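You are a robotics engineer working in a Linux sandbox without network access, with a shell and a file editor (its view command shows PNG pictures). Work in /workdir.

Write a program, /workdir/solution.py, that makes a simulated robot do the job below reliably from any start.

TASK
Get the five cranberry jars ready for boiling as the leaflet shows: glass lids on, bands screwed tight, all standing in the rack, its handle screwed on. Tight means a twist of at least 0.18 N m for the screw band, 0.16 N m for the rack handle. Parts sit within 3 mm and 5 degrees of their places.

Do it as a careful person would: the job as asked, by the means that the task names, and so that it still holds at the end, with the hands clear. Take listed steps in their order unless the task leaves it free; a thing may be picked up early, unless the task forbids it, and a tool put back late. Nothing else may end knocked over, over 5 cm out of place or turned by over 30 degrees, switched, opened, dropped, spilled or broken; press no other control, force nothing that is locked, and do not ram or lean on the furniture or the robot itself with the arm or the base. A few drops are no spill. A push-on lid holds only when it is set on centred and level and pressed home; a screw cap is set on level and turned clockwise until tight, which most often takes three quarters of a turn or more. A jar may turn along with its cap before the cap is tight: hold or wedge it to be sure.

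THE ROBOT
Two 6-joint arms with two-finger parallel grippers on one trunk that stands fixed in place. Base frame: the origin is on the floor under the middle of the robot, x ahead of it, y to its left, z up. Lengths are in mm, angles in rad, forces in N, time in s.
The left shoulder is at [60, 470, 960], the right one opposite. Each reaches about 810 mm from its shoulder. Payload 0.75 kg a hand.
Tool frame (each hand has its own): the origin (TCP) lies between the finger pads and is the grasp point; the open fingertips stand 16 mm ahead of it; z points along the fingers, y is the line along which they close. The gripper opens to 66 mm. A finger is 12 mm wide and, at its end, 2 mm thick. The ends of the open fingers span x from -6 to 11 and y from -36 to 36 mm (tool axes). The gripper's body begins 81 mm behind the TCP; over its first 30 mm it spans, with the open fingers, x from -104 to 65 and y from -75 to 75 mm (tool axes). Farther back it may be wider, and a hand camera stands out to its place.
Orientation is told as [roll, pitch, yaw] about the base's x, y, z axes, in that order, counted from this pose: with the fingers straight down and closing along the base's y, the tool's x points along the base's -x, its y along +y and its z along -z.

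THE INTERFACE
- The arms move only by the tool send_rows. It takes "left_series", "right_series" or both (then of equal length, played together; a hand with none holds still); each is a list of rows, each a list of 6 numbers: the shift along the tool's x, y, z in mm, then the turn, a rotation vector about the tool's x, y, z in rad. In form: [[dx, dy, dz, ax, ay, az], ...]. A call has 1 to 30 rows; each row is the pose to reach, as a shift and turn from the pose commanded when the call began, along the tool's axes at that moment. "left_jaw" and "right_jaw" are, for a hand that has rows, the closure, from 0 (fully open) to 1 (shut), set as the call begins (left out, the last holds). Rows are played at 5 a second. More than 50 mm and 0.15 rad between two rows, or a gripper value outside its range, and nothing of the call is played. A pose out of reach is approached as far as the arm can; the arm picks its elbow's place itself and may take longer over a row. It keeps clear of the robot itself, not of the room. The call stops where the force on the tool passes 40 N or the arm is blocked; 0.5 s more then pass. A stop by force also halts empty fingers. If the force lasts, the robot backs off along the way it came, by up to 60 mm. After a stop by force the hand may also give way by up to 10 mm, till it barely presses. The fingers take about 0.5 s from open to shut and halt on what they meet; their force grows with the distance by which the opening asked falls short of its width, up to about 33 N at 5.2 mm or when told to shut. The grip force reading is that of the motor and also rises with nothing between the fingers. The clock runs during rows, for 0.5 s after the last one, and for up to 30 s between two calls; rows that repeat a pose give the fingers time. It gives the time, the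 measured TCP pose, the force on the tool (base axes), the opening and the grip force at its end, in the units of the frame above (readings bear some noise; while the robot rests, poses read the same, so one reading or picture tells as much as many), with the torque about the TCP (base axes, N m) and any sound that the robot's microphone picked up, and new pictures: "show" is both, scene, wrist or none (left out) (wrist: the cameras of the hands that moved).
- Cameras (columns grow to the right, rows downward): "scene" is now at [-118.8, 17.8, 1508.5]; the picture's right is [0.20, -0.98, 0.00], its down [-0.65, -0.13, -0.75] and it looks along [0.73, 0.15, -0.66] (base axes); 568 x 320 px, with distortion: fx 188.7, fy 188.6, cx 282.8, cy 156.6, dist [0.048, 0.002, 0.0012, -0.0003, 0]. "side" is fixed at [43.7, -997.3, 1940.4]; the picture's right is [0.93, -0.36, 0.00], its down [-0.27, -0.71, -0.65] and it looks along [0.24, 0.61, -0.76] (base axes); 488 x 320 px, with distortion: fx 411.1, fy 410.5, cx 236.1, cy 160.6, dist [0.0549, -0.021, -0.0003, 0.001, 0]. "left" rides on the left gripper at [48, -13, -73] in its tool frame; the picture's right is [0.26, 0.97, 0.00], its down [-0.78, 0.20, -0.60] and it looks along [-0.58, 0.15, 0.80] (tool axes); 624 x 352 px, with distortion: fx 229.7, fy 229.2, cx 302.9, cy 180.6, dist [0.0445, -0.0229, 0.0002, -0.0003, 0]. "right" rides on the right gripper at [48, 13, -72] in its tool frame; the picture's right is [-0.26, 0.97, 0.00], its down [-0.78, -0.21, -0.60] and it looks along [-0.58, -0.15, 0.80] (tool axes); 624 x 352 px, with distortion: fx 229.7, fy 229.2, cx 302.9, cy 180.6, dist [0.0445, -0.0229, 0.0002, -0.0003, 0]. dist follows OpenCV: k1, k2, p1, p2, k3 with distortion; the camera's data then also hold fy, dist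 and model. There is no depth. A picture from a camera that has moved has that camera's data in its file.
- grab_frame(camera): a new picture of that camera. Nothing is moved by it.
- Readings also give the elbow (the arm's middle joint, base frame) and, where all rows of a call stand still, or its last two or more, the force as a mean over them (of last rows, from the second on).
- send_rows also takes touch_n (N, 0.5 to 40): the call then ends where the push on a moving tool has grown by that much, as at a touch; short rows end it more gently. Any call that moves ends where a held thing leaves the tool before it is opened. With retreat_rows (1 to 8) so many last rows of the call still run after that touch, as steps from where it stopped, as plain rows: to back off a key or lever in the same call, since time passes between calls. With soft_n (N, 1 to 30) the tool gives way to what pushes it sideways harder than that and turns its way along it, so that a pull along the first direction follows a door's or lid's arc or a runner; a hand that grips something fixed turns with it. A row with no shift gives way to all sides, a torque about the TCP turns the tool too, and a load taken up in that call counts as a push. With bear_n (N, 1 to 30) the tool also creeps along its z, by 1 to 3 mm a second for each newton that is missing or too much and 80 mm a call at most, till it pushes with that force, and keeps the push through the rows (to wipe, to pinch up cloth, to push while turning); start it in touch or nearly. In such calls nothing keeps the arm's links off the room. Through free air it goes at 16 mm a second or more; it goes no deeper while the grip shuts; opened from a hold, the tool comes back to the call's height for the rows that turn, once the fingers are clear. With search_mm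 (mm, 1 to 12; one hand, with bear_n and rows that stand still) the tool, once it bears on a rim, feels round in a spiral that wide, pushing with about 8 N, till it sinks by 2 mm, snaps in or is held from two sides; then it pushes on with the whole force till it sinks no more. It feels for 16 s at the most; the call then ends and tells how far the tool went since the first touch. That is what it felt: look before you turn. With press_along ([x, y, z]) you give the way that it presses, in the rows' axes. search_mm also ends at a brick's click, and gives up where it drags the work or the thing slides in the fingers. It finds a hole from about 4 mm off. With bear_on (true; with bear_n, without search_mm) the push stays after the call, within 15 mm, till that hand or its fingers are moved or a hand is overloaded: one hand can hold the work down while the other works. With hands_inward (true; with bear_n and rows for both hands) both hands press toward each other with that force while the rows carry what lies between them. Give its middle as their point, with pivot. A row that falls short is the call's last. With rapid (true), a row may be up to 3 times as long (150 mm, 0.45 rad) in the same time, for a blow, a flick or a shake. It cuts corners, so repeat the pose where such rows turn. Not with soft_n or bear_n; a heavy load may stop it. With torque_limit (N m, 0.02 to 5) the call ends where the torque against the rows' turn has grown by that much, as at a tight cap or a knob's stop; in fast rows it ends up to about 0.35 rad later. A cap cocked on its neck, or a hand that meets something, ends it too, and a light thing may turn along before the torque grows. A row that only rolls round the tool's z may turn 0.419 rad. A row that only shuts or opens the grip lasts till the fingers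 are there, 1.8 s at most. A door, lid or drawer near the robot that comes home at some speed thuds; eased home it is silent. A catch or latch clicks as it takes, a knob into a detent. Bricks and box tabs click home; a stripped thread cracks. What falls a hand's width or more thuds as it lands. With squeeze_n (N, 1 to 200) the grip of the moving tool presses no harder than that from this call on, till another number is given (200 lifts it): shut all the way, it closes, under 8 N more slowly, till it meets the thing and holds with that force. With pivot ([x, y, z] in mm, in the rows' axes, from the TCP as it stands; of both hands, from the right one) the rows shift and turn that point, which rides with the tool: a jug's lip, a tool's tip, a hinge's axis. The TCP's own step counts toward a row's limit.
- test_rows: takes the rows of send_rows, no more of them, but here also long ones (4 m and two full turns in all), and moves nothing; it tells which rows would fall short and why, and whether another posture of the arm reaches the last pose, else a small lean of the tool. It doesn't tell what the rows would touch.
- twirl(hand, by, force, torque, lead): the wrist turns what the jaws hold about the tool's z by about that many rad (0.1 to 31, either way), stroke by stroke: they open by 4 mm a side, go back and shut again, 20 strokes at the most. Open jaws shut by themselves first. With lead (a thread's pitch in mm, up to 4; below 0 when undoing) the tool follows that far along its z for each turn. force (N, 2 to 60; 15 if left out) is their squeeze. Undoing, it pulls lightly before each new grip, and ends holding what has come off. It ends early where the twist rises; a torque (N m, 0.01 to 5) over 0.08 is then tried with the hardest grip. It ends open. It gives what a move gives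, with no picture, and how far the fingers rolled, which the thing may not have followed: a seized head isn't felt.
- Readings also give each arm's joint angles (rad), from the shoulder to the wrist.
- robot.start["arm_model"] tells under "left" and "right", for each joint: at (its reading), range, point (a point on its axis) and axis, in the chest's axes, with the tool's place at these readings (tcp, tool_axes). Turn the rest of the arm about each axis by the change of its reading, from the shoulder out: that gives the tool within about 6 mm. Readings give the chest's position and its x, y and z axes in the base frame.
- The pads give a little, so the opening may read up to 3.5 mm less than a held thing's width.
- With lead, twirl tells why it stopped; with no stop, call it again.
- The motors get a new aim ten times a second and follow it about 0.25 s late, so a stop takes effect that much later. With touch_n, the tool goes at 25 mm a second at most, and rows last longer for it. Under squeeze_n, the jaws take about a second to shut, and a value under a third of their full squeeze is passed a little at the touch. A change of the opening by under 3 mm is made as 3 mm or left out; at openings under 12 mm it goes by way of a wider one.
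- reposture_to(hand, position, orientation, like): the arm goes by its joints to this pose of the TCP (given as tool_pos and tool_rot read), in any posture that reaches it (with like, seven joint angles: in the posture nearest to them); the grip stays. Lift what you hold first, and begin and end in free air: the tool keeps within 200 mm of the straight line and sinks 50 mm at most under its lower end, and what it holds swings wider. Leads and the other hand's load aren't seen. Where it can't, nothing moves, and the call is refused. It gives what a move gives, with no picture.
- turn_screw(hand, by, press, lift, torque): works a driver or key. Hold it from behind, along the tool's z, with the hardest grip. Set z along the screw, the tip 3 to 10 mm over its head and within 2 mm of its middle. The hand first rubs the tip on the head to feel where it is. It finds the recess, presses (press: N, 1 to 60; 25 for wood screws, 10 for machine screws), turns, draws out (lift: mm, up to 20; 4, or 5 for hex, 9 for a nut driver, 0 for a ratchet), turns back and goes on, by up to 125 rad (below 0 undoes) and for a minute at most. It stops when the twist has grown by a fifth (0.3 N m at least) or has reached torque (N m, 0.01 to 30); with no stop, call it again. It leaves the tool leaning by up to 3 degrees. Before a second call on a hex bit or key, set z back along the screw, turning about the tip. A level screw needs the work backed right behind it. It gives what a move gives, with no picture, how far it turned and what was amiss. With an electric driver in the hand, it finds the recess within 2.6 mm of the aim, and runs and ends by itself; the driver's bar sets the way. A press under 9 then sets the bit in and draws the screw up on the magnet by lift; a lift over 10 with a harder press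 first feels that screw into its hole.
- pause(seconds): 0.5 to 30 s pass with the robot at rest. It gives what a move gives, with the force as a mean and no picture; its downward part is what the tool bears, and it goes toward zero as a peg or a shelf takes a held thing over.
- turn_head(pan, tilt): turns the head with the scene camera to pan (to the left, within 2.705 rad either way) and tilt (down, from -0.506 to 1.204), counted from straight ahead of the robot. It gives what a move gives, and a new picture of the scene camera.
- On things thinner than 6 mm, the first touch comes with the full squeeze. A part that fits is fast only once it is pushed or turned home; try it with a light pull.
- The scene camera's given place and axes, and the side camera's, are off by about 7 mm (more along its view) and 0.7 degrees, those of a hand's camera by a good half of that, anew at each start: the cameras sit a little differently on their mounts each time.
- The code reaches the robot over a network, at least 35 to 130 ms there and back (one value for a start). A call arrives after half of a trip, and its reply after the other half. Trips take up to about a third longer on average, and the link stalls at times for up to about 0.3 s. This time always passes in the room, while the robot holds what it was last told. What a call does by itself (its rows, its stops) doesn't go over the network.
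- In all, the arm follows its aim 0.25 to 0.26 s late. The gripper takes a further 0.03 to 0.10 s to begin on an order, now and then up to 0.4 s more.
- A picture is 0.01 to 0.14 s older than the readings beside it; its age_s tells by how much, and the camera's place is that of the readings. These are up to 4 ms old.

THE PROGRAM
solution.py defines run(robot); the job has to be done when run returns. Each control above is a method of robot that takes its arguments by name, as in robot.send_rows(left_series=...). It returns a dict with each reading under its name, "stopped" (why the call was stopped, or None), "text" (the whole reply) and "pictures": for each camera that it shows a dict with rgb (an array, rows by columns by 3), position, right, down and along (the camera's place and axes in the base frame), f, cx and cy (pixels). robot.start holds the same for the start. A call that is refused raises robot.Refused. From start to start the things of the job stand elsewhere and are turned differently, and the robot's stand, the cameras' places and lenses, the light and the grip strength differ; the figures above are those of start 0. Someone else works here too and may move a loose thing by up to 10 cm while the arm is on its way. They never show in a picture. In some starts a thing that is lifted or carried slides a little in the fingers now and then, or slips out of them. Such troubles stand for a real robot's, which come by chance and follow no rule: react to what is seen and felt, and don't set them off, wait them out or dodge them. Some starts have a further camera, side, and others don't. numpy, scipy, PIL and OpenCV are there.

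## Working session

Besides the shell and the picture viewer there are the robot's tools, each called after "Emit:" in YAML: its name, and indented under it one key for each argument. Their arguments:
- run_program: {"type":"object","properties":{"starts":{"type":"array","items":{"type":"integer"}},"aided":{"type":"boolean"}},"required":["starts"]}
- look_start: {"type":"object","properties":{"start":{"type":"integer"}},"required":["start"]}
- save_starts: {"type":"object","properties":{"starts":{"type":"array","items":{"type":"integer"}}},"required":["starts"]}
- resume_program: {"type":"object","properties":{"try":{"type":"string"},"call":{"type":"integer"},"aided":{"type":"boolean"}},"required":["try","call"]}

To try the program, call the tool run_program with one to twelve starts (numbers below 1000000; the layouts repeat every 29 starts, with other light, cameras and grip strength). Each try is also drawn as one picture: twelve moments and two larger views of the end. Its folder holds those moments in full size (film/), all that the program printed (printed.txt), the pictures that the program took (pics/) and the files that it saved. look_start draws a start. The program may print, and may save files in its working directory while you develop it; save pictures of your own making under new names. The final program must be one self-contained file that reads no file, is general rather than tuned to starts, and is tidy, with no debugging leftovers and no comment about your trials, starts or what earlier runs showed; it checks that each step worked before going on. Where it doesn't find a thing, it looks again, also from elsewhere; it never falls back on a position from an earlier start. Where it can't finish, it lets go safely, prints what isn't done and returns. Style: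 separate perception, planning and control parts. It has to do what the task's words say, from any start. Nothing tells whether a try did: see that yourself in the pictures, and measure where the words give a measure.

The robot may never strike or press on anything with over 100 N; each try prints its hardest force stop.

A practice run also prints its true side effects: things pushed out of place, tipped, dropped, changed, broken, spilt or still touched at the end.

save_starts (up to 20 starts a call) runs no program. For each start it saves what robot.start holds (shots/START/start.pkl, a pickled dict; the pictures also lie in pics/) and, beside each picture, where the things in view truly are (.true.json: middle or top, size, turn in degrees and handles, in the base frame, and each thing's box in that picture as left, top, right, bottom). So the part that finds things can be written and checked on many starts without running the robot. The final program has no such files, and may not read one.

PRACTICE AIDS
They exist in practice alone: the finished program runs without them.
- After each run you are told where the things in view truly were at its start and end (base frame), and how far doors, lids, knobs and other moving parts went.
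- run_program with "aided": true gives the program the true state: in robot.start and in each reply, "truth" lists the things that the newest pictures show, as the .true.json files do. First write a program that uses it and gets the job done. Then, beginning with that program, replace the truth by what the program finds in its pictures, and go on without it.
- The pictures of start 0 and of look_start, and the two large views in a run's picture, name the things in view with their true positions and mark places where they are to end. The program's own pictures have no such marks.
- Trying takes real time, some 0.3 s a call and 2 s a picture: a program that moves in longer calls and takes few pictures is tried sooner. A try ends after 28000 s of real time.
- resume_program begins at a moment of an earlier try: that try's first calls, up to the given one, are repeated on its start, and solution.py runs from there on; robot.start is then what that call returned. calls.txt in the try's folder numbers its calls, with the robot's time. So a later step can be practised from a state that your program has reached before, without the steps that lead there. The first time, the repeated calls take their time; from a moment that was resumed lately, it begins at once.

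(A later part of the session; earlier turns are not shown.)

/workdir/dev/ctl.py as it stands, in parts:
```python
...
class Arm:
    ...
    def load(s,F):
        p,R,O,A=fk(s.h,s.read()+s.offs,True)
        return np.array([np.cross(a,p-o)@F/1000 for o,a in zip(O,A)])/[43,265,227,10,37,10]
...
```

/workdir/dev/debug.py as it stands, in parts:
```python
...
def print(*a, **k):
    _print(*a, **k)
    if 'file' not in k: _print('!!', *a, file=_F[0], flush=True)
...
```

```bash
cd /workdir && cat > dev/t97.py <<'EOF'
import pickle,numpy as np,sys
np.set_printoptions(suppress=True,precision=1,linewidth=200)
out=pickle.load(open('/tmp/screw.pkl','rb'))
for a in sys.argv[1:]:
    s,n0,n1=a.split(':'); n0=int(n0); n1=int(n1)
    for name,rec in out:
        if name.endswith('start'+s):
            print('--',name)
            for n,tag,h,p,R,w,T,F,q,stop in rec:
                if tag.endswith('take.grip'): c=p.copy()
                if n0<=n<=n1:
                    d=p-c; print(n,tag.split('screw_tight.')[-1].replace('tighten_',''),'x%.1f y%.1f z%.1f'%(d@R[:,0],d@R[:,1],d[2]),'w',w,'T',T,'F',np.array(F).round(),'q6 %.2f'%q[5],'S' if stop else '')
EOF
python3 dev/t97.py 116:306:320 116:336:350 107:222:240 106:261:274 89:238:250 129:298:310
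```

```text
-- 029_start116
306 regrip.grip x3.0 y0.5 z2.5 w 54.2 T 0.04 F [ 0. -1.  3.] q6 2.88 
307 stroke.press x3.0 y1.0 z-0.2 w 54.0 T 0.02 F [-0. -0. 11.] q6 2.88 
308 stroke.press x2.9 y1.0 z-0.7 w 53.8 T 0.04 F [ 0.  1. 15.] q6 2.88 
309 stroke.roll x2.7 y-1.7 z-4.6 w 53.8 T -0.11 F [-1.  1. -0.] q6 0.16 S
310 stroke.relax x3.2 y-1.9 z-3.3 w 53.8 T 0.0 F [-2.  2. -4.] q6 0.16 
311 wrench.press x3.2 y-1.8 z-4.6 w 53.8 T 0.05 F [ 4. -6. 15.] q6 0.16 
312 wrench.press x3.6 y-1.6 z-6.3 w 54.0 T 0.02 F [ 1. -1. 15.] q6 0.16 
313 wrench.roll x6.7 y-2.1 z-13.5 w 53.8 T -0.06 F [-3.  2. -1.] q6 0.10 S
314 wrench.press x7.9 y-2.0 z-19.1 w 54.2 T 0.08 F [ 1. -1. 12.] q6 0.10 
315 wrench.roll x10.6 y-1.6 z-26.9 w 51.0 T 0.11 F [-0. -0.  9.] q6 0.09 
316 wrench.roll x10.7 y-1.4 z-26.9 w 50.8 T 0.35 F [-0.  1.  9.] q6 0.06 
317 wrench.relax x10.8 y-1.3 z-26.9 w 50.8 T 0.08 F [ 1. -2. -5.] q6 0.05 
318 band.let_go.grip x11.1 y-1.3 z-24.8 w 65.9 T 0.04 F [-0.  1. -2.] q6 0.05 
319 band.let_go x7.9 y-1.4 z30.9 w 65.9 T -0.09 F [ 0. -1. -2.] q6 0.05 
320 band.take_arm.park x142.1 y409.5 z186.7 w 65.9 T 0.06 F [ 1. -0. -0.] q6 0.00 
-- 029_start116
336 regrip.lower x0.5 y-0.1 z1.5 w 65.9 T 0.03 F [-0. -1.  2.] q6 -2.89 
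337 regrip.grip x0.6 y0.0 z1.3 w 55.2 T 0.03 F [-1. -3.  4.] q6 -2.89 
338 stroke.press x0.4 y0.3 z0.5 w 55.4 T 0.03 F [ 1. -2. 12.] q6 -2.88 
339 stroke.roll x2.7 y0.0 z-3.7 w 54.8 T 0.27 F [-0. -2.  9.] q6 -0.15 
340 stroke.relax x2.3 y0.3 z-3.4 w 54.8 T 0.01 F [-1. -1. -2.] q6 -0.13 
341 wrench.press x3.2 y-0.1 z-6.4 w 54.8 T 0.14 F [ 1.  3. 14.] q6 -0.14 
342 wrench.press x5.7 y-0.3 z-12.8 w 54.6 T 0.11 F [ 2.  3. 11.] q6 -0.14 
343 wrench.roll x15.5 y-0.7 z-21.8 w 50.2 T 0.26 F [-1.  0.  8.] q6 0.56 
344 wrench.roll x15.7 y-0.7 z-21.8 w 50.2 T 0.22 F [-2. -1.  5.] q6 0.56 
345 wrench.roll x15.7 y-1.0 z-21.8 w 50.2 T 0.2 F [-2. -0.  7.] q6 0.58 
346 wrench.roll x15.5 y-1.1 z-21.9 w 50.2 T 0.25 F [-2. -1.  8.] q6 0.61 
347 wrench.roll x15.6 y-1.1 z-21.9 w 50.2 T 0.26 F [-2. -1.  6.] q6 0.62 
348 wrench.roll x15.4 y-1.0 z-21.8 w 50.2 T 0.25 F [-2.  0.  6.] q6 0.64 
349 wrench.roll x15.4 y-1.2 z-21.8 w 50.0 T 0.26 F [-1.  0.  7.] q6 0.64 
350 wrench.roll x15.6 y-1.2 z-21.9 w 50.0 T 0.23 F [-2.  2.  5.] q6 0.67 
-- 029_start107
222 stroke.relax x-4.8 y-0.5 z1.8 w 55.0 T 0.07 F [-0.  1. -3.] q6 -2.52 
223 regrip.grip x-3.9 y-0.1 z1.7 w 65.9 T 0.04 F [ 0. -2. -1.] q6 -2.53 
224 regrip.wind_back.roll x5.4 y-2.4 z2.0 w 65.9 T -0.1 F [ 2. -2. -1.] q6 0.13 
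225 regrip.wind_back.roll x-2.1 y3.8 z2.3 w 65.9 T -0.03 F [-0.  1. -1.] q6 2.83 
226 regrip.trim x1.1 y1.3 z2.5 w 65.9 T 0.09 F [1. 0. 0.] q6 2.83 
227 regrip.grip x1.6 y1.3 z2.7 w 54.4 T -0.01 F [ 0.  0. -0.] q6 2.84 
228 stroke.press x1.2 y1.5 z2.1 w 54.4 T -0.09 F [ 2. -5. 11.] q6 2.84 
229 stroke.press x1.1 y1.7 z1.9 w 54.2 T -0.14 F [ 2. -2. 11.] q6 2.84 
230 stroke.roll x9.1 y-0.3 z-0.9 w 52.5 T 0.08 F [-3.  5. 17.] q6 0.09 
231 stroke.roll x11.6 y-2.0 z-0.6 w 50.4 T -0.21 F [-3.  4.  6.] q6 -0.25 S
232 stroke.relax x10.6 y-1.8 z-0.1 w 50.2 T -0.14 F [-0. -1. -1.] q6 -0.24 
233 wrench.press x13.1 y-2.0 z-1.8 w 50.0 T -0.08 F [-1.  2. 13.] q6 -0.24 
234 wrench.press x15.0 y-1.9 z-3.1 w 49.8 T -0.11 F [-2.  5. 19.] q6 -0.24 
235 wrench.roll x17.1 y-1.7 z-3.6 w 49.6 T -0.15 F [-1.  1.  4.] q6 -0.30 S
236 wrench.press x17.6 y-1.5 z-4.1 w 49.6 T -0.1 F [-0.  2. 15.] q6 -0.30 
237 wrench.press x17.8 y-1.5 z-4.4 w 49.6 T -0.04 F [ 0.  1. 19.] q6 -0.29 
238 wrench.roll x18.1 y-1.6 z-4.5 w 49.4 T 0.25 F [-2.  3. 19.] q6 -0.32 
239 wrench.roll x18.1 y-1.5 z-4.3 w 49.1 T 0.17 F [-2.  3. 20.] q6 -0.34 
240 wrench.roll x18.4 y-1.6 z-4.3 w 49.1 T 0.28 F [-1.  3. 19.] q6 -0.37 
-- 029_start106
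261 regrip.grip x1.8 y-1.3 z3.9 w 54.8 T 0.0 F [1. 1. 3.] q6 2.88 
262 stroke.press x2.2 y-0.1 z3.1 w 54.8 T -0.01 F [-0. -1. 10.] q6 2.87 
263 stroke.press x2.3 y0.6 z2.2 w 54.8 T 0.02 F [-1.  1. 17.] q6 2.87 
264 stroke.roll x3.5 y-0.5 z-1.3 w 54.9 T -0.14 F [1. 0. 1.] q6 0.15 S
265 stroke.relax x4.5 y-0.3 z-0.9 w 54.9 T 0.02 F [ 0.  0. -4.] q6 0.15 
266 wrench.press x4.2 y-0.9 z-1.5 w 54.9 T -0.06 F [ 1. -2. 14.] q6 0.15 
267 wrench.press x4.4 y-0.9 z-1.7 w 54.9 T 0.01 F [ 2. -2. 17.] q6 0.15 
268 wrench.roll x4.7 y-0.8 z-2.6 w 54.8 T -0.15 F [ 1. -1.  1.] q6 0.13 S
269 wrench.press x4.7 y-1.0 z-2.9 w 54.8 T 0.06 F [-0.  0. 16.] q6 0.14 
270 wrench.press x5.6 y-1.3 z-5.4 w 54.6 T 0.19 F [ 2. -3. 16.] q6 0.14 
271 wrench.roll x8.9 y-1.1 z-10.3 w 53.1 T 0.05 F [-1.  0. 12.] q6 0.13 
272 wrench.roll x11.0 y-0.7 z-11.8 w 51.8 T 0.05 F [-0.  1. 13.] q6 0.09 
273 wrench.roll x11.7 y-0.5 z-12.4 w 51.5 T 0.28 F [ 0.  0. 13.] q6 0.06 
274 wrench.roll x11.7 y-0.4 z-12.4 w 51.4 T 0.31 F [-1.  2. 13.] q6 0.05 
-- 030_start89
238 regrip.trim x2.1 y-0.7 z3.1 w 65.8 T -0.05 F [ 1. -0.  1.] q6 2.81 
239 regrip.grip x1.9 y0.3 z2.9 w 54.2 T 0.01 F [-0.  0.  2.] q6 2.80 
240 stroke.press x1.9 y1.5 z1.3 w 54.2 T -0.04 F [-1.  0. 12.] q6 2.80 
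241 stroke.roll x2.5 y-1.2 z-1.4 w 53.9 T 0.25 F [ 0. -1.  8.] q6 0.07 
242 stroke.relax x2.5 y-1.4 z-1.4 w 53.9 T 0.09 F [ 0. -1. -2.] q6 0.06 
243 wrench.press x2.7 y-1.2 z-1.6 w 53.9 T 0.04 F [-0.  0. 15.] q6 0.06 
244 wrench.press x3.8 y-1.4 z-7.0 w 53.9 T 0.0 F [ 2. -3. 15.] q6 0.06 
245 wrench.roll x4.8 y-1.9 z-8.8 w 53.9 T -0.11 F [-1.  2.  1.] q6 -0.00 S
246 wrench.press x4.9 y-1.5 z-9.5 w 53.9 T 0.04 F [ 0. -1. 15.] q6 -0.00 
247 wrench.press x5.8 y-1.7 z-15.4 w 53.9 T 0.06 F [ 2. -4. 12.] q6 -0.00 
248 wrench.roll x6.6 y-1.8 z-17.0 w 53.9 T 0.25 F [ 1. -4. 11.] q6 -0.03 
249 wrench.roll x6.6 y-1.9 z-17.1 w 53.5 T 0.25 F [ 1. -3. 11.] q6 -0.04 
250 wrench.roll x6.9 y-1.8 z-17.4 w 53.9 T 0.23 F [ 4. -7. 10.] q6 -0.06 
-- 030_start129
298 regrip.trim x2.6 y-1.3 z2.7 w 65.6 T -0.02 F [ 1. -3.  1.] q6 2.92 
299 regrip.grip x2.6 y-0.7 z2.5 w 55.2 T 0.01 F [-0.  1.  1.] q6 2.91 
300 stroke.press x2.4 y0.5 z1.7 w 55.2 T -0.04 F [ 2. -2. 14.] q6 2.92 
301 stroke.roll x3.3 y-0.6 z-4.0 w 54.0 T -0.1 F [-1.  2. -0.] q6 0.18 S
302 stroke.relax x2.7 y-0.2 z-1.8 w 54.0 T 0.01 F [-1.  4. -2.] q6 0.18 
303 wrench.press x3.0 y-0.5 z-4.4 w 54.0 T -0.05 F [-3.  4. 11.] q6 0.18 
304 wrench.press x2.9 y-0.3 z-5.1 w 54.0 T -0.01 F [ 2. -3. 18.] q6 0.18 
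305 wrench.roll x3.5 y-1.0 z-7.0 w 54.0 T -0.12 F [-0. -1.  1.] q6 0.16 S
306 wrench.press x3.5 y-0.9 z-7.3 w 54.0 T 0.0 F [ 4. -6. 15.] q6 0.16 
307 wrench.press x3.8 y-0.9 z-8.2 w 54.4 T 0.04 F [-1.  2. 17.] q6 0.16 
308 wrench.roll x4.5 y-1.0 z-10.2 w 54.0 T 0.19 F [ 0. -2. 16.] q6 0.14 
309 wrench.roll x5.3 y-1.0 z-16.1 w 54.0 T 0.14 F [ 3. -7. 13.] q6 0.12 
310 wrench.roll x5.3 y-1.1 z-16.2 w 53.6 T 0.24 F [-1. -1. 13.] q6 0.10 
```

```bash
cd /workdir && cat > dev/t98.py <<'EOF'
import pickle,numpy as np
out=pickle.load(open('/tmp/screw.pkl','rb'))
rows=[];P=[]
for name,rec in out:
    i=0
    while i<len(rec):
        n,tag,h,p,R,w,T,F,q,stop=rec[i]
        if tag.startswith('tighten_band') and 'wrench' in tag:
            j=i
            while j<len(rec) and 'wrench' in rec[j][1]: j+=1
            rr=[r for r in rec[i:j] if r[1].endswith('roll') and not r[9]]
            if rr: rows.append((rr[-1][6]>=.33,len(rr),round(np.mean([r[7][2] for r in rr]),1),name[-3:],n,h[0],' '.join('%.2f@%.0f'%(r[6],r[7][2]) for r in rr),'dq %.2f'%abs(rec[j-1][8][5]-rec[i][8][5]),'dz %.1f'%(rec[j-1][3][2]-rec[i-1][3][2])))
            for k in range(i,j):
                if rec[k][1].endswith('press'): P.append((rec[k][7][2],rec[k][3][2]-rec[k-1][3][2]))
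            i=j; continue
        i+=1
for r in sorted(rows):
    if not r[0] or r[1]>3: print(*r)
ok=[r for r in rows if r[0]]
print(len(rows),len(ok),np.bincount([r[1] for r in ok]),np.percentile([r[2] for r in ok],[0,10,25,50,75,100]))
EOF
python3 dev/t98.py | cut -c1-170
```

```text
False 8 11.8 111 211 l 0.21@12 0.13@13 0.18@11 0.18@12 0.16@11 0.25@12 0.20@11 0.30@13 dq 0.31 dz -22.0
False 8 12.4 129 358 r 0.31@12 0.29@12 0.25@12 0.30@12 0.22@13 0.32@14 0.32@12 0.21@14 dq 0.20 dz -14.2
False 8 12.5 106 213 l 0.00@16 0.12@13 0.11@13 0.14@11 0.05@12 0.23@13 0.24@12 0.24@10 dq 0.25 dz -12.1
False 8 12.7 121 368 l 0.21@16 0.20@14 0.20@13 0.20@12 0.09@14 0.11@12 0.13@11 -0.02@9 dq 0.29 dz -12.5
False 8 12.8 106 266 l 0.05@12 0.05@13 0.28@13 0.31@13 0.25@13 0.26@13 0.29@12 0.20@12 dq 0.17 dz -11.3
False 8 13.4 129 303 l 0.19@16 0.14@13 0.24@13 0.21@12 0.32@14 0.26@13 0.27@13 0.18@12 dq 0.17 dz -14.0
False 8 13.6 105 355 r 0.11@15 0.07@13 0.20@14 0.18@15 0.21@13 0.27@13 0.22@13 0.22@13 dq 0.22 dz -12.7
False 8 13.7 103 275 l 0.24@16 0.14@15 0.26@14 0.24@14 0.24@13 0.18@14 0.07@13 0.12@11 dq 0.21 dz -8.2
False 8 13.8 114 336 r 0.21@14 0.26@14 0.31@15 0.26@13 0.20@15 0.10@14 0.07@13 0.15@12 dq 0.20 dz -4.3
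False 8 14.9 121 347 l 0.26@15 0.25@15 0.25@16 0.27@15 0.23@14 0.29@16 0.30@14 0.32@15 dq 0.20 dz -2.0
False 8 15.2 116 222 l 0.18@16 0.31@15 0.28@14 0.31@15 0.18@17 0.31@15 0.22@15 0.30@15 dq 0.18 dz -9.5
False 8 15.2 t89 370 r 0.22@16 0.32@16 0.28@14 0.26@14 0.26@16 0.27@16 0.20@16 0.22@14 dq 0.16 dz -7.9
False 8 15.3 t98 290 l 0.28@16 0.30@15 0.22@15 0.28@15 0.20@15 0.31@16 0.29@15 0.24@16 dq 0.15 dz -0.9
False 8 15.8 138 279 r 0.30@16 0.29@17 0.28@14 0.32@16 0.31@16 0.32@16 0.32@16 0.28@16 dq 0.11 dz -11.2
False 8 15.8 t90 343 r 0.32@16 0.28@16 0.30@16 0.29@16 0.31@17 0.25@17 0.28@16 0.31@12 dq 0.12 dz -3.5
False 8 15.9 102 359 r 0.29@16 0.26@17 0.24@15 0.22@16 0.32@16 0.24@16 0.27@15 0.25@15 dq 0.17 dz -3.6
False 8 16.0 101 323 r 0.21@16 0.24@16 0.27@16 0.27@17 0.28@15 0.25@16 0.22@16 0.24@15 dq 0.17 dz -2.3
False 8 16.1 103 255 l 0.23@16 0.27@16 0.31@14 0.23@16 0.25@16 0.28@18 0.31@17 0.31@17 dq 0.14 dz -4.3
False 8 16.5 114 204 l 0.26@16 0.30@16 0.26@16 0.30@18 0.30@17 0.31@17 0.20@16 0.25@17 dq 0.24 dz -3.0
False 8 16.8 t98 314 l 0.30@17 0.30@18 0.17@19 0.30@17 0.30@17 0.29@16 0.32@17 0.25@14 dq 0.12 dz -2.9
False 8 17.2 138 327 r 0.28@17 0.29@18 0.24@18 0.25@16 0.32@18 0.32@16 0.30@18 0.14@17 dq 0.15 dz -1.3
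False 8 17.5 108 332 r 0.30@18 0.29@19 0.19@18 0.28@17 0.22@18 0.32@16 0.27@17 0.26@17 dq 0.15 dz -2.5
False 8 17.6 103 294 l 0.30@18 0.30@17 0.22@18 0.32@18 0.29@18 0.29@18 0.27@18 0.26@16 dq 0.14 dz -1.3
False 8 19.4 156 276 l 0.25@18 0.26@21 0.20@20 0.25@19 0.22@19 0.26@18 0.25@21 0.21@20 dq 0.16 dz 0.9
False 8 19.5 t98 245 l 0.29@20 0.25@19 0.30@19 0.22@19 0.28@19 0.32@20 0.24@21 0.29@19 dq 0.15 dz -1.4
False 9 6.2 116 341 r 0.26@8 0.22@5 0.20@7 0.25@8 0.26@6 0.25@6 0.26@7 0.23@5 0.20@4 dq 0.83 dz -18.7
False 9 11.8 t89 306 r 0.06@13 0.09@11 0.09@12 0.12@11 0.07@12 0.09@12 0.08@12 0.08@12 0.09@12 dq 0.95 dz -5.3
True 4 14.6 102 323 r 0.32@16 0.22@14 0.27@14 0.34@14 dq 0.16 dz -3.3
True 4 14.8 102 282 l 0.30@15 0.23@16 0.24@14 0.34@14 dq 0.10 dz -3.2
True 4 15.9 103 343 r 0.31@16 0.22@15 0.22@16 0.34@17 dq 0.12 dz -3.0
True 4 16.0 145 365 r 0.26@16 0.31@16 0.19@16 0.39@15 dq 0.09 dz -1.0
True 4 18.2 106 318 l 0.31@18 0.30@18 0.32@19 0.34@18 dq 0.10 dz -0.8
True 4 18.8 103 311 l 0.23@19 0.31@19 0.15@19 0.36@19 dq 0.10 dz -2.5
True 4 21.8 105 378 r 0.31@21 0.27@22 0.32@22 0.35@22 dq 0.12 dz -2.8
True 5 13.2 104 369 r 0.25@14 0.23@13 0.26@14 0.27@14 0.38@12 dq 0.29 dz -12.5
True 5 14.0 t98 331 l 0.20@18 0.32@13 0.32@13 0.22@13 0.36@13 dq 0.11 dz -0.3
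True 5 14.4 127 215 l 0.09@15 0.30@14 0.26@14 0.20@14 0.36@15 dq 0.17 dz -2.9
True 5 15.1 101 339 r 0.31@15 0.27@15 0.27@15 0.30@15 0.34@16 dq 0.09 dz -0.4
True 5 15.3 104 281 l 0.23@15 0.29@14 0.31@16 0.27@16 0.36@16 dq 0.10 dz -3.1
True 5 15.4 127 278 l 0.28@15 0.30@16 0.22@15 0.24@16 0.34@15 dq 0.16 dz -0.7
True 5 15.5 117 294 r 0.31@14 0.28@16 0.31@14 0.29@17 0.36@16 dq 0.10 dz -0.3
True 5 16.2 116 242 l 0.29@16 0.28@17 0.26@16 0.25@17 0.35@15 dq 0.11 dz -5.0
True 5 16.4 107 336 r 0.30@18 0.22@16 0.25@17 0.30@15 0.34@16 dq 0.10 dz -0.2
True 5 17.4 105 280 l 0.26@18 0.23@18 0.21@17 0.29@17 0.34@17 dq 0.15 dz -7.1
True 5 17.5 128 328 r 0.24@18 0.32@18 0.30@18 0.22@16 0.35@17 dq 0.11 dz -0.5
True 5 19.7 107 233 l 0.25@19 0.17@20 0.28@19 0.09@21 0.35@19 dq 0.18 dz -3.8
True 6 10.8 t89 328 r 0.25@12 0.25@10 0.24@11 0.28@10 0.27@9 0.35@11 dq 0.25 dz -18.8
True 6 13.9 156 240 l 0.32@14 0.28@14 0.28@14 0.27@15 0.21@13 0.33@13 dq 0.19 dz -3.4
True 6 15.8 127 247 l 0.26@16 0.29@16 0.31@16 0.22@16 0.27@15 0.34@15 dq 0.14 dz -0.2
True 6 16.7 101 373 r 0.23@16 0.25@17 0.25@17 0.31@16 0.30@17 0.36@17 dq 0.12 dz -0.8
True 6 16.8 138 214 l 0.24@16 0.29@16 0.31@18 0.31@17 0.31@17 0.36@17 dq 0.11 dz -1.5
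True 6 17.1 t90 367 r 0.21@18 0.23@18 0.18@16 0.17@17 0.29@16 0.46@17 dq 0.14 dz -5.0
True 6 18.2 156 293 l 0.25@19 0.19@18 0.22@17 0.20@17 0.28@20 0.33@17 dq 0.13 dz -0.6
True 6 20.3 113 214 l 0.28@20 0.30@21 0.28@20 0.32@20 0.25@20 0.39@21 dq 0.12 dz 0.4
True 7 10.0 t89 243 l 0.25@11 0.25@11 0.23@10 0.22@10 0.28@10 0.11@9 0.33@10 dq 0.20 dz -18.4
True 7 13.8 116 407 r 0.24@15 0.24@15 0.28@14 0.25@13 0.25@13 0.29@15 0.34@13 dq 0.28 dz -10.2
True 7 15.7 105 314 r 0.22@15 0.27@16 0.22@16 0.32@16 0.31@16 0.28@15 0.40@16 dq 0.12 dz -8.4
True 7 16.0 108 269 l 0.32@17 0.27@16 0.30@16 0.32@16 0.25@16 0.32@16 0.33@15 dq 0.16 dz -0.8
True 7 17.0 107 372 r 0.30@17 0.23@17 0.31@18 0.32@17 0.29@16 0.25@16 0.33@17 dq 0.13 dz -0.5
True 8 14.5 129 382 r 0.25@14 0.26@14 0.24@14 0.23@15 0.25@15 0.27@14 0.32@16 0.37@14 dq 0.18 dz -7.1
True 8 15.8 103 408 r 0.27@16 0.25@16 0.21@16 0.22@16 0.32@15 0.24@17 0.21@17 0.35@14 dq 0.18 dz -1.6
True 8 16.7 110 295 r 0.31@17 0.24@17 0.30@18 0.28@17 0.31@17 0.29@18 0.21@14 0.37@16 dq 0.25 dz -8.6
True 8 17.8 129 269 l 0.31@18 0.22@17 0.26@19 0.32@17 0.32@16 0.29@19 0.21@18 0.35@18 dq 0.14 dz -5.9
161 134 [ 0 68 16 14  7 12  8  5  4] [ 8.9  14.73 15.9  17.   18.1  21.8 ]
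```

```bash
cd /workdir && cat >> dev/t98.py <<'EOF'
print('----')
A=[]
for name,rec in out:
    for k,r in enumerate(rec):
        if r[1].startswith('tighten_band') and r[1].endswith('wrench.roll') and not r[9] and abs(r[8][5]-rec[k-1][8][5])<.2:
            A.append((r[7][2],r[6],rec[k-1][6],abs(r[8][5]-rec[k-1][8][5]),r[3][2]-rec[k-1][3][2],rec[k-1][1].endswith('roll')))
A=np.array(A)
for lo,hi in ((4,9),(9,11.5),(11.5,13),(13,14.5),(14.5,16),(16,17.5),(17.5,19),(19,25)):
    m=(A[:,0]>=lo)&(A[:,0]<hi)&(A[:,4]>-.6)
    m2=(A[:,0]>=lo)&(A[:,0]<hi)
    print(lo,hi,m.sum(),'T %.3f sd %.3f ok %.2f'%(A[m,1].mean(),A[m,1].std(),(A[m,1]>=.33).mean()),'slide share %.2f'%(1-m.sum()/m2.sum()))
P=np.array(P)
for lo,hi in ((4,11.5),(11.5,13),(13,14.5),(14.5,16),(16,17.5),(17.5,19),(19,25)):
    m=(P[:,0]>=lo)&(P[:,0]<hi); print('press',lo,hi,m.sum(),np.percentile(P[m,1],[5,25,50]).round(1))
# push lost at the first torque stop
S=[(rec[k-1][7][2],r[7][2],r[6]) for name,rec in out for k,r in enumerate(rec) if r[1].startswith('tighten_band') and r[1].endswith('wrench.roll') and r[9]]
print(len(S),np.round(np.mean(S,0),2))
EOF
python3 dev/t98.py | sed -n '/----/,$p'; python3 dev/t97.py 145:190:245 | cut -c1-100
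```

```text
----
4 9 8 T 0.253 sd 0.042 ok 0.12 slide share 0.11
9 11.5 17 T 0.210 sd 0.091 ok 0.12 slide share 0.23
11.5 13 35 T 0.221 sd 0.083 ok 0.06 slide share 0.20
13 14.5 56 T 0.259 sd 0.059 ok 0.11 slide share 0.15
14.5 16 106 T 0.286 sd 0.055 ok 0.23 slide share 0.11
16 17.5 145 T 0.300 sd 0.056 ok 0.32 slide share 0.10
17.5 19 81 T 0.304 sd 0.058 ok 0.35 slide share 0.05
19 25 52 T 0.296 sd 0.065 ok 0.33 slide share 0.02
press 4 11.5 13 [-4.1 -0.7 -0.4]
press 11.5 13 38 [-5.9 -1.1 -0.4]
press 13 14.5 43 [-5.  -0.9 -0.4]
press 14.5 16 94 [-3.  -0.6 -0.2]
press 16 17.5 137 [-2.5 -0.7 -0.3]
press 17.5 19 104 [-1.5 -0.6 -0.2]
press 19 25 46 [-0.5 -0.2 -0.1]
159 [17.35  0.86 -0.1 ]
-- 032_start145Traceback (most recent call last):
  File "/workdir/dev/t97.py", line 12, in <module>
    d=p-c; print(n,tag.split('screw_tight.')[-1].replace('tighten_',''),'x%.1f y%.1f z%.1f'%(d@R[:,0],d@R[:,1],d[2]),'w',w,'T',T,'F',np.array(F).round(),'q6 %.2f'%q[5],'S' if stop else '')
        ^
NameError: name 'c' is not defined
```

```bash
cd /workdir; ls runs/032_start145 runs/032_start145/film | head -40
```

```text
calls.txt
film
film.png
log.pkl
pics
printed.txt
solution.py
states.pkl
trace.txt

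runs/032_start145/film:
00_0s.png
01_44s.png
02_69s.png
03_111s.png
04_161s.png
05_229s.png
06_289s.png
07_399s.png
08_554s.png
09_722s.png
10_804s.png
11_926s.png
```

```bash
cd /workdir && cat > dev/t99.py <<'EOF'
import pickle,numpy as np,collections
out=pickle.load(open('/tmp/screw.pkl','rb'))
D=collections.defaultdict(list)
for name,rec in out:
    for k,r in enumerate(rec):
        t=r[1]
        key='.'.join(t.split('.')[-2:])+(' open' if r[5]>60 else '')+(' S' if r[9] else '')
        if t.startswith('tighten_band'): D[key].append(r[6])
for k,v in sorted(D.items()):
    if len(v)>15: print('%-40s n%4d mean %.3f sd %.3f'%(k,len(v),np.mean(v),np.std(v)))
L=pickle.load(open('/workdir/runs/032_start145/log.pkl','rb'))
seen=set()
for tag,kw,rep in L:
    if tag.startswith('tighten_band') and tag.split('.',2)[-1] in('wrench.roll','regrip.grip') and (tag,bool(rep['stopped'])) not in seen:
        seen.add((tag,bool(rep['stopped']))); print(tag,'\n',rep['text'][:1500],'\n')
EOF
python3 dev/t99.py
```

```text
let_go.grip open                         n 134 mean 0.024 sd 0.036
look_for_rack.look open                  n 152 mean 0.051 sd 0.024
parts_seen.look open                     n  72 mean 0.001 sd 0.046
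regrip.grip                              n 220 mean 0.000 sd 0.034
regrip.grip open                         n 220 mean 0.014 sd 0.037
regrip.hoist open                        n 178 mean -0.005 sd 0.033
regrip.lower open                        n 178 mean -0.004 sd 0.032
regrip.trim open                         n  87 mean -0.003 sd 0.039
stroke.press                             n 457 mean 0.002 sd 0.054
stroke.relax                             n 302 mean 0.019 sd 0.052
stroke.roll                              n 382 mean 0.115 sd 0.071
stroke.roll S                            n 104 mean -0.095 sd 0.046
take.grip                                n 135 mean -0.017 sd 0.042
take.lower open                          n 142 mean -0.013 sd 0.040
take.move open                           n 135 mean -0.012 sd 0.045
take_arm.park open                       n  36 mean 0.035 sd 0.044
tighten_band.let_go open                 n 134 mean -0.033 sd 0.036
tighten_band.look open                   n 418 mean -0.051 sd 0.025
wind_back.roll open                      n 380 mean -0.043 sd 0.027
wrench.press                             n 475 mean -0.016 sd 0.072
wrench.relax                             n 161 mean 0.046 sd 0.025
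wrench.roll                              n 563 mean 0.276 sd 0.073
wrench.roll S                            n 159 mean -0.103 sd 0.035
tighten_band.screw_tight.regrip.grip 
 clock: 483.4
left_tool_pos: [320.3, 72.8, 830.0]
left_tool_rot: [0.0, -0.012, 2.841]
left_wrist_force: [0.4, -0.6, -0.9]
left_mean force: [0.7, -1.04, -0.08]
left_wrist_torque: [0.07, 0.01, 0.02]
left_grip_width: 66.0
left_grasp_force: 0.1
left_joint angles: [0.988, 0.585, 0.0, 1.501, 0.009, 1.065, -2.459]
left_elbow: [177.9, 289.9, 1177.1]
right_tool_pos: [288.1, -442.5, 1017.9]
right_tool_rot: [-0.019, 0.023, 0.147]
right_wrist_force: [1.0, 0.4, 0.7]
right_mean force: [0.11, 0.28, -0.21]
right_wrist_torque: [-0.01, 0.02, 0.01]
right_grip_width: 66.0
right_grasp_force: 0.1
right_joint angles: [0.136, -0.403, 0.0, 2.114, -0.019, 1.454, -0.01]
right_elbow: [-1.9, -479.2, 1258.8]
left joints allow a turn about the tool's z of: [0.524, -5.411]
chest position: [-0.1, -0.1, 960.0]
chest axes: [[1.0, 0.0, 0.0], [0.0, 1.0, 0.0], [0.0, 0.0, 1.0]]
head pan, tilt: [-0.093, 0.737] 

tighten_band.screw_tight.wrench.roll 
 clock: 510.5
left_tool_pos: [319.0, 73.1, 833.9]
left_tool_rot: [0.014, -0.004, 1.914]
left_wrist_force: [-0.1, -1.3, -1.1]
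left_wrist_torque: [-0.04, 0.04, -0.06]
left_grip_width: 54.8
left_grasp_force: 32.6
left_joint angles: [0.988, 0.574, 0.0, 1.504, 0.014, 1.07, 2.894]
left_elbow: [177.0, 291.9, 1180.0]
right_tool_pos: [288.1, -442.6, 1018.2]
right_tool_rot: [-0.019, 0.021, 0.147]
right_wrist_force: [-0.1, -0.3, 0.2]
right_wrist_torque: [0.0, -0.05, 0.02]
right_grip_width: 66.0
right_grasp_force: 0.0
right_joint angles: [0.136, -0.405, 0.0, 2.114, -0.019, 1.454, -0.01]
right_elbow: [-3.0, -479.0, 1258.9]
left joints allow a turn about the tool's z of: [5.934, -0.175]
chest position: [-0.1, -0.1, 960.0]
chest axes: [[1.0, 0.0, 0.0], [0.0, 1.0, 0.0], [0.0, 0.0, 1.0]]
head pan, tilt: [-0.093, 0.737]
stopped in row 3 (left hand): the torque grew by the amount asked; the commanded pose is now the measured one 

tighten_band.screw_tight.wrench.roll 
 clock: 512.6
left_tool_pos: [319.5, 73.4, 833.2]
left_tool_rot: [0.015, 0.0, 1.887]
left_wrist_force: [0.6, -1.6, 18.6]
left_wrist_torque: [0.04, -0.1, 0.36]
left_grip_width: 54.8
left_grasp_force: 32.9
left_joint angles: [0.986, 0.574, 0.0, 1.506, 0.017, 1.065, 2.864]
left_elbow: [178.2, 292.0, 1180.1]
right_tool_pos: [288.1, -442.6, 1018.2]
right_tool_rot: [-0.019, 0.021, 0.147]
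right_wrist_force: [0.0, 0.1, 0.0]
right_wrist_torque: [0.0, -0.01, 0.01]
right_grip_width: 66.0
right_grasp_force: 0.1
right_joint angles: [0.136, -0.405, 0.0, 2.114, -0.019, 1.454, -0.01]
right_elbow: [-3.0, -479.0, 1258.9]
left joints allow a turn about the tool's z of: [5.76, -0.175]
chest position: [-0.3, -0.1, 960.0]
chest axes: [[1.0, 0.0, 0.0002], [0.0, 1.0, 0.0], [-0.0002, 0.0, 1.0]]
head pan, tilt: [-0.093, 0.737] 
```

```bash
cd /workdir && cat > dev/t100.py <<'EOF'
import pickle,numpy as np,sys
out=pickle.load(open(sys.argv[1] if len(sys.argv)>1 else '/tmp/screw.pkl','rb'))
A=[]
for name,rec in out:
    cur=None
    for k,(n,tag,h,p,R,w,T,F,q,stop) in enumerate(rec):
        if not tag.startswith('tighten_band'): continue
        if tag.endswith('take.grip'): c=p.copy(); cur=[13.5,0,0,0,w,1]; A.append(cur); g=p
        elif tag.endswith('regrip.grip') and 40<w<60: cur=[8.5-(p[2]-c[2]),(p-c)@R[:,0],0,0,w,0]; A.append(cur); g=p
        elif cur is not None and w<60 and ('stroke' in tag or 'wrench' in tag):
            cur[2]=max(cur[2],(p-c)@R[:,0]); cur[3]=max(cur[3],g[2]-p[2]); cur[4]=min(cur[4],w)
A=np.array(A)
for lo,hi in ((0,4),(4,5.5),(5.5,7),(7,8.5),(8.5,10),(10,13.4),(13.4,13.6)):
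    m=(A[:,0]>=lo)&(A[:,0]<hi); print(lo,hi,m.sum(),'x',np.percentile(A[m,2],[50,90,100]).round(1),'slide',np.percentile(A[m,3],[50,90,100]).round(1),'w',A[m,4].min())
for lo,hi in ((-5,-1),(-1,0),(0.001,1),(1,2),(2,5)):
    m=(A[:,1]>=lo)&(A[:,1]<hi)&(A[:,5]==0); print('x0',lo,hi,m.sum(),'x',np.percentile(A[m,2],[50,90,100]).round(1),'slide',np.percentile(A[m,3],[50,90,100]).round(1),'w',A[m,4].min())
EOF
python3 dev/t100.py; cat dev/build.sh dev/ed.py
```

```text
0 4 21 x [ 2.4  4.  21.3] slide [ 5.9 17.3 27.6] w 43.7
4 5.5 33 x [ 2.6  5.7 11.8] slide [ 5.8 11.1 16.5] w 51.3
5.5 7 43 x [ 2.5  6.2 18.5] slide [ 5.2 10.3 29.4] w 48.9
7 8.5 59 x [ 2.2  4.9 15.7] slide [ 4.8 10.5 23.4] w 50.0
8.5 10 32 x [1.6 4.  4.8] slide [ 4.2  7.4 10.8] w 53.5
10 13.4 31 x [3.3 5.1 5.6] slide [3.4 7.3 8.7] w 53.4
13.4 13.6 135 x [ 0.7  2.3 10.4] slide [ 4.5  7.2 16.9] w 52.1
x0 -5 -1 18 x [0.8 4.1 4.3] slide [ 4.6  7.4 11.8] w 53.6
x0 -1 0 42 x [1.9 4.6 5.6] slide [ 4.2  6.6 10.8] w 53.5
x0 0.001 1 57 x [ 2.1  4.6 15.7] slide [ 4.7  7.6 23.4] w 50.0
x0 1 2 61 x [ 2.3  6.3 21.3] slide [ 5.1 12.8 27.6] w 43.7
x0 2 5 41 x [ 2.9  5.6 17.3] slide [ 5.7 17.3 29.4] w 49.2
#!/bin/sh
# dev/build.sh        -> final solution.py ;  dev/build.sh d [extra.py] -> with practice logging
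cd /workdir
if [ "$1" = d ]; then cat src/*.py dev/debug.py $2 > solution.py; else cat src/*.py > solution.py; fi
python3 -c "import ast;ast.parse(open('solution.py').read())" && wc -l solution.py
def sub(f,a,b):
    f='/workdir/'+(f if '/' in f else 'src/'+f); s=open(f).read(); assert s.count(a)==1,(f,a,s.count(a)); open(f,'w').write(s.replace(a,b))
def between(f,a,b,new):
    f='/workdir/'+(f if '/' in f else 'src/'+f); s=open(f).read(); assert s.count(a)==1,(f,a,s.count(a)); i=s.index(a); j=s.index(b,i) if b else len(s); open(f,'w').write(s[:i]+new+s[j:])
```

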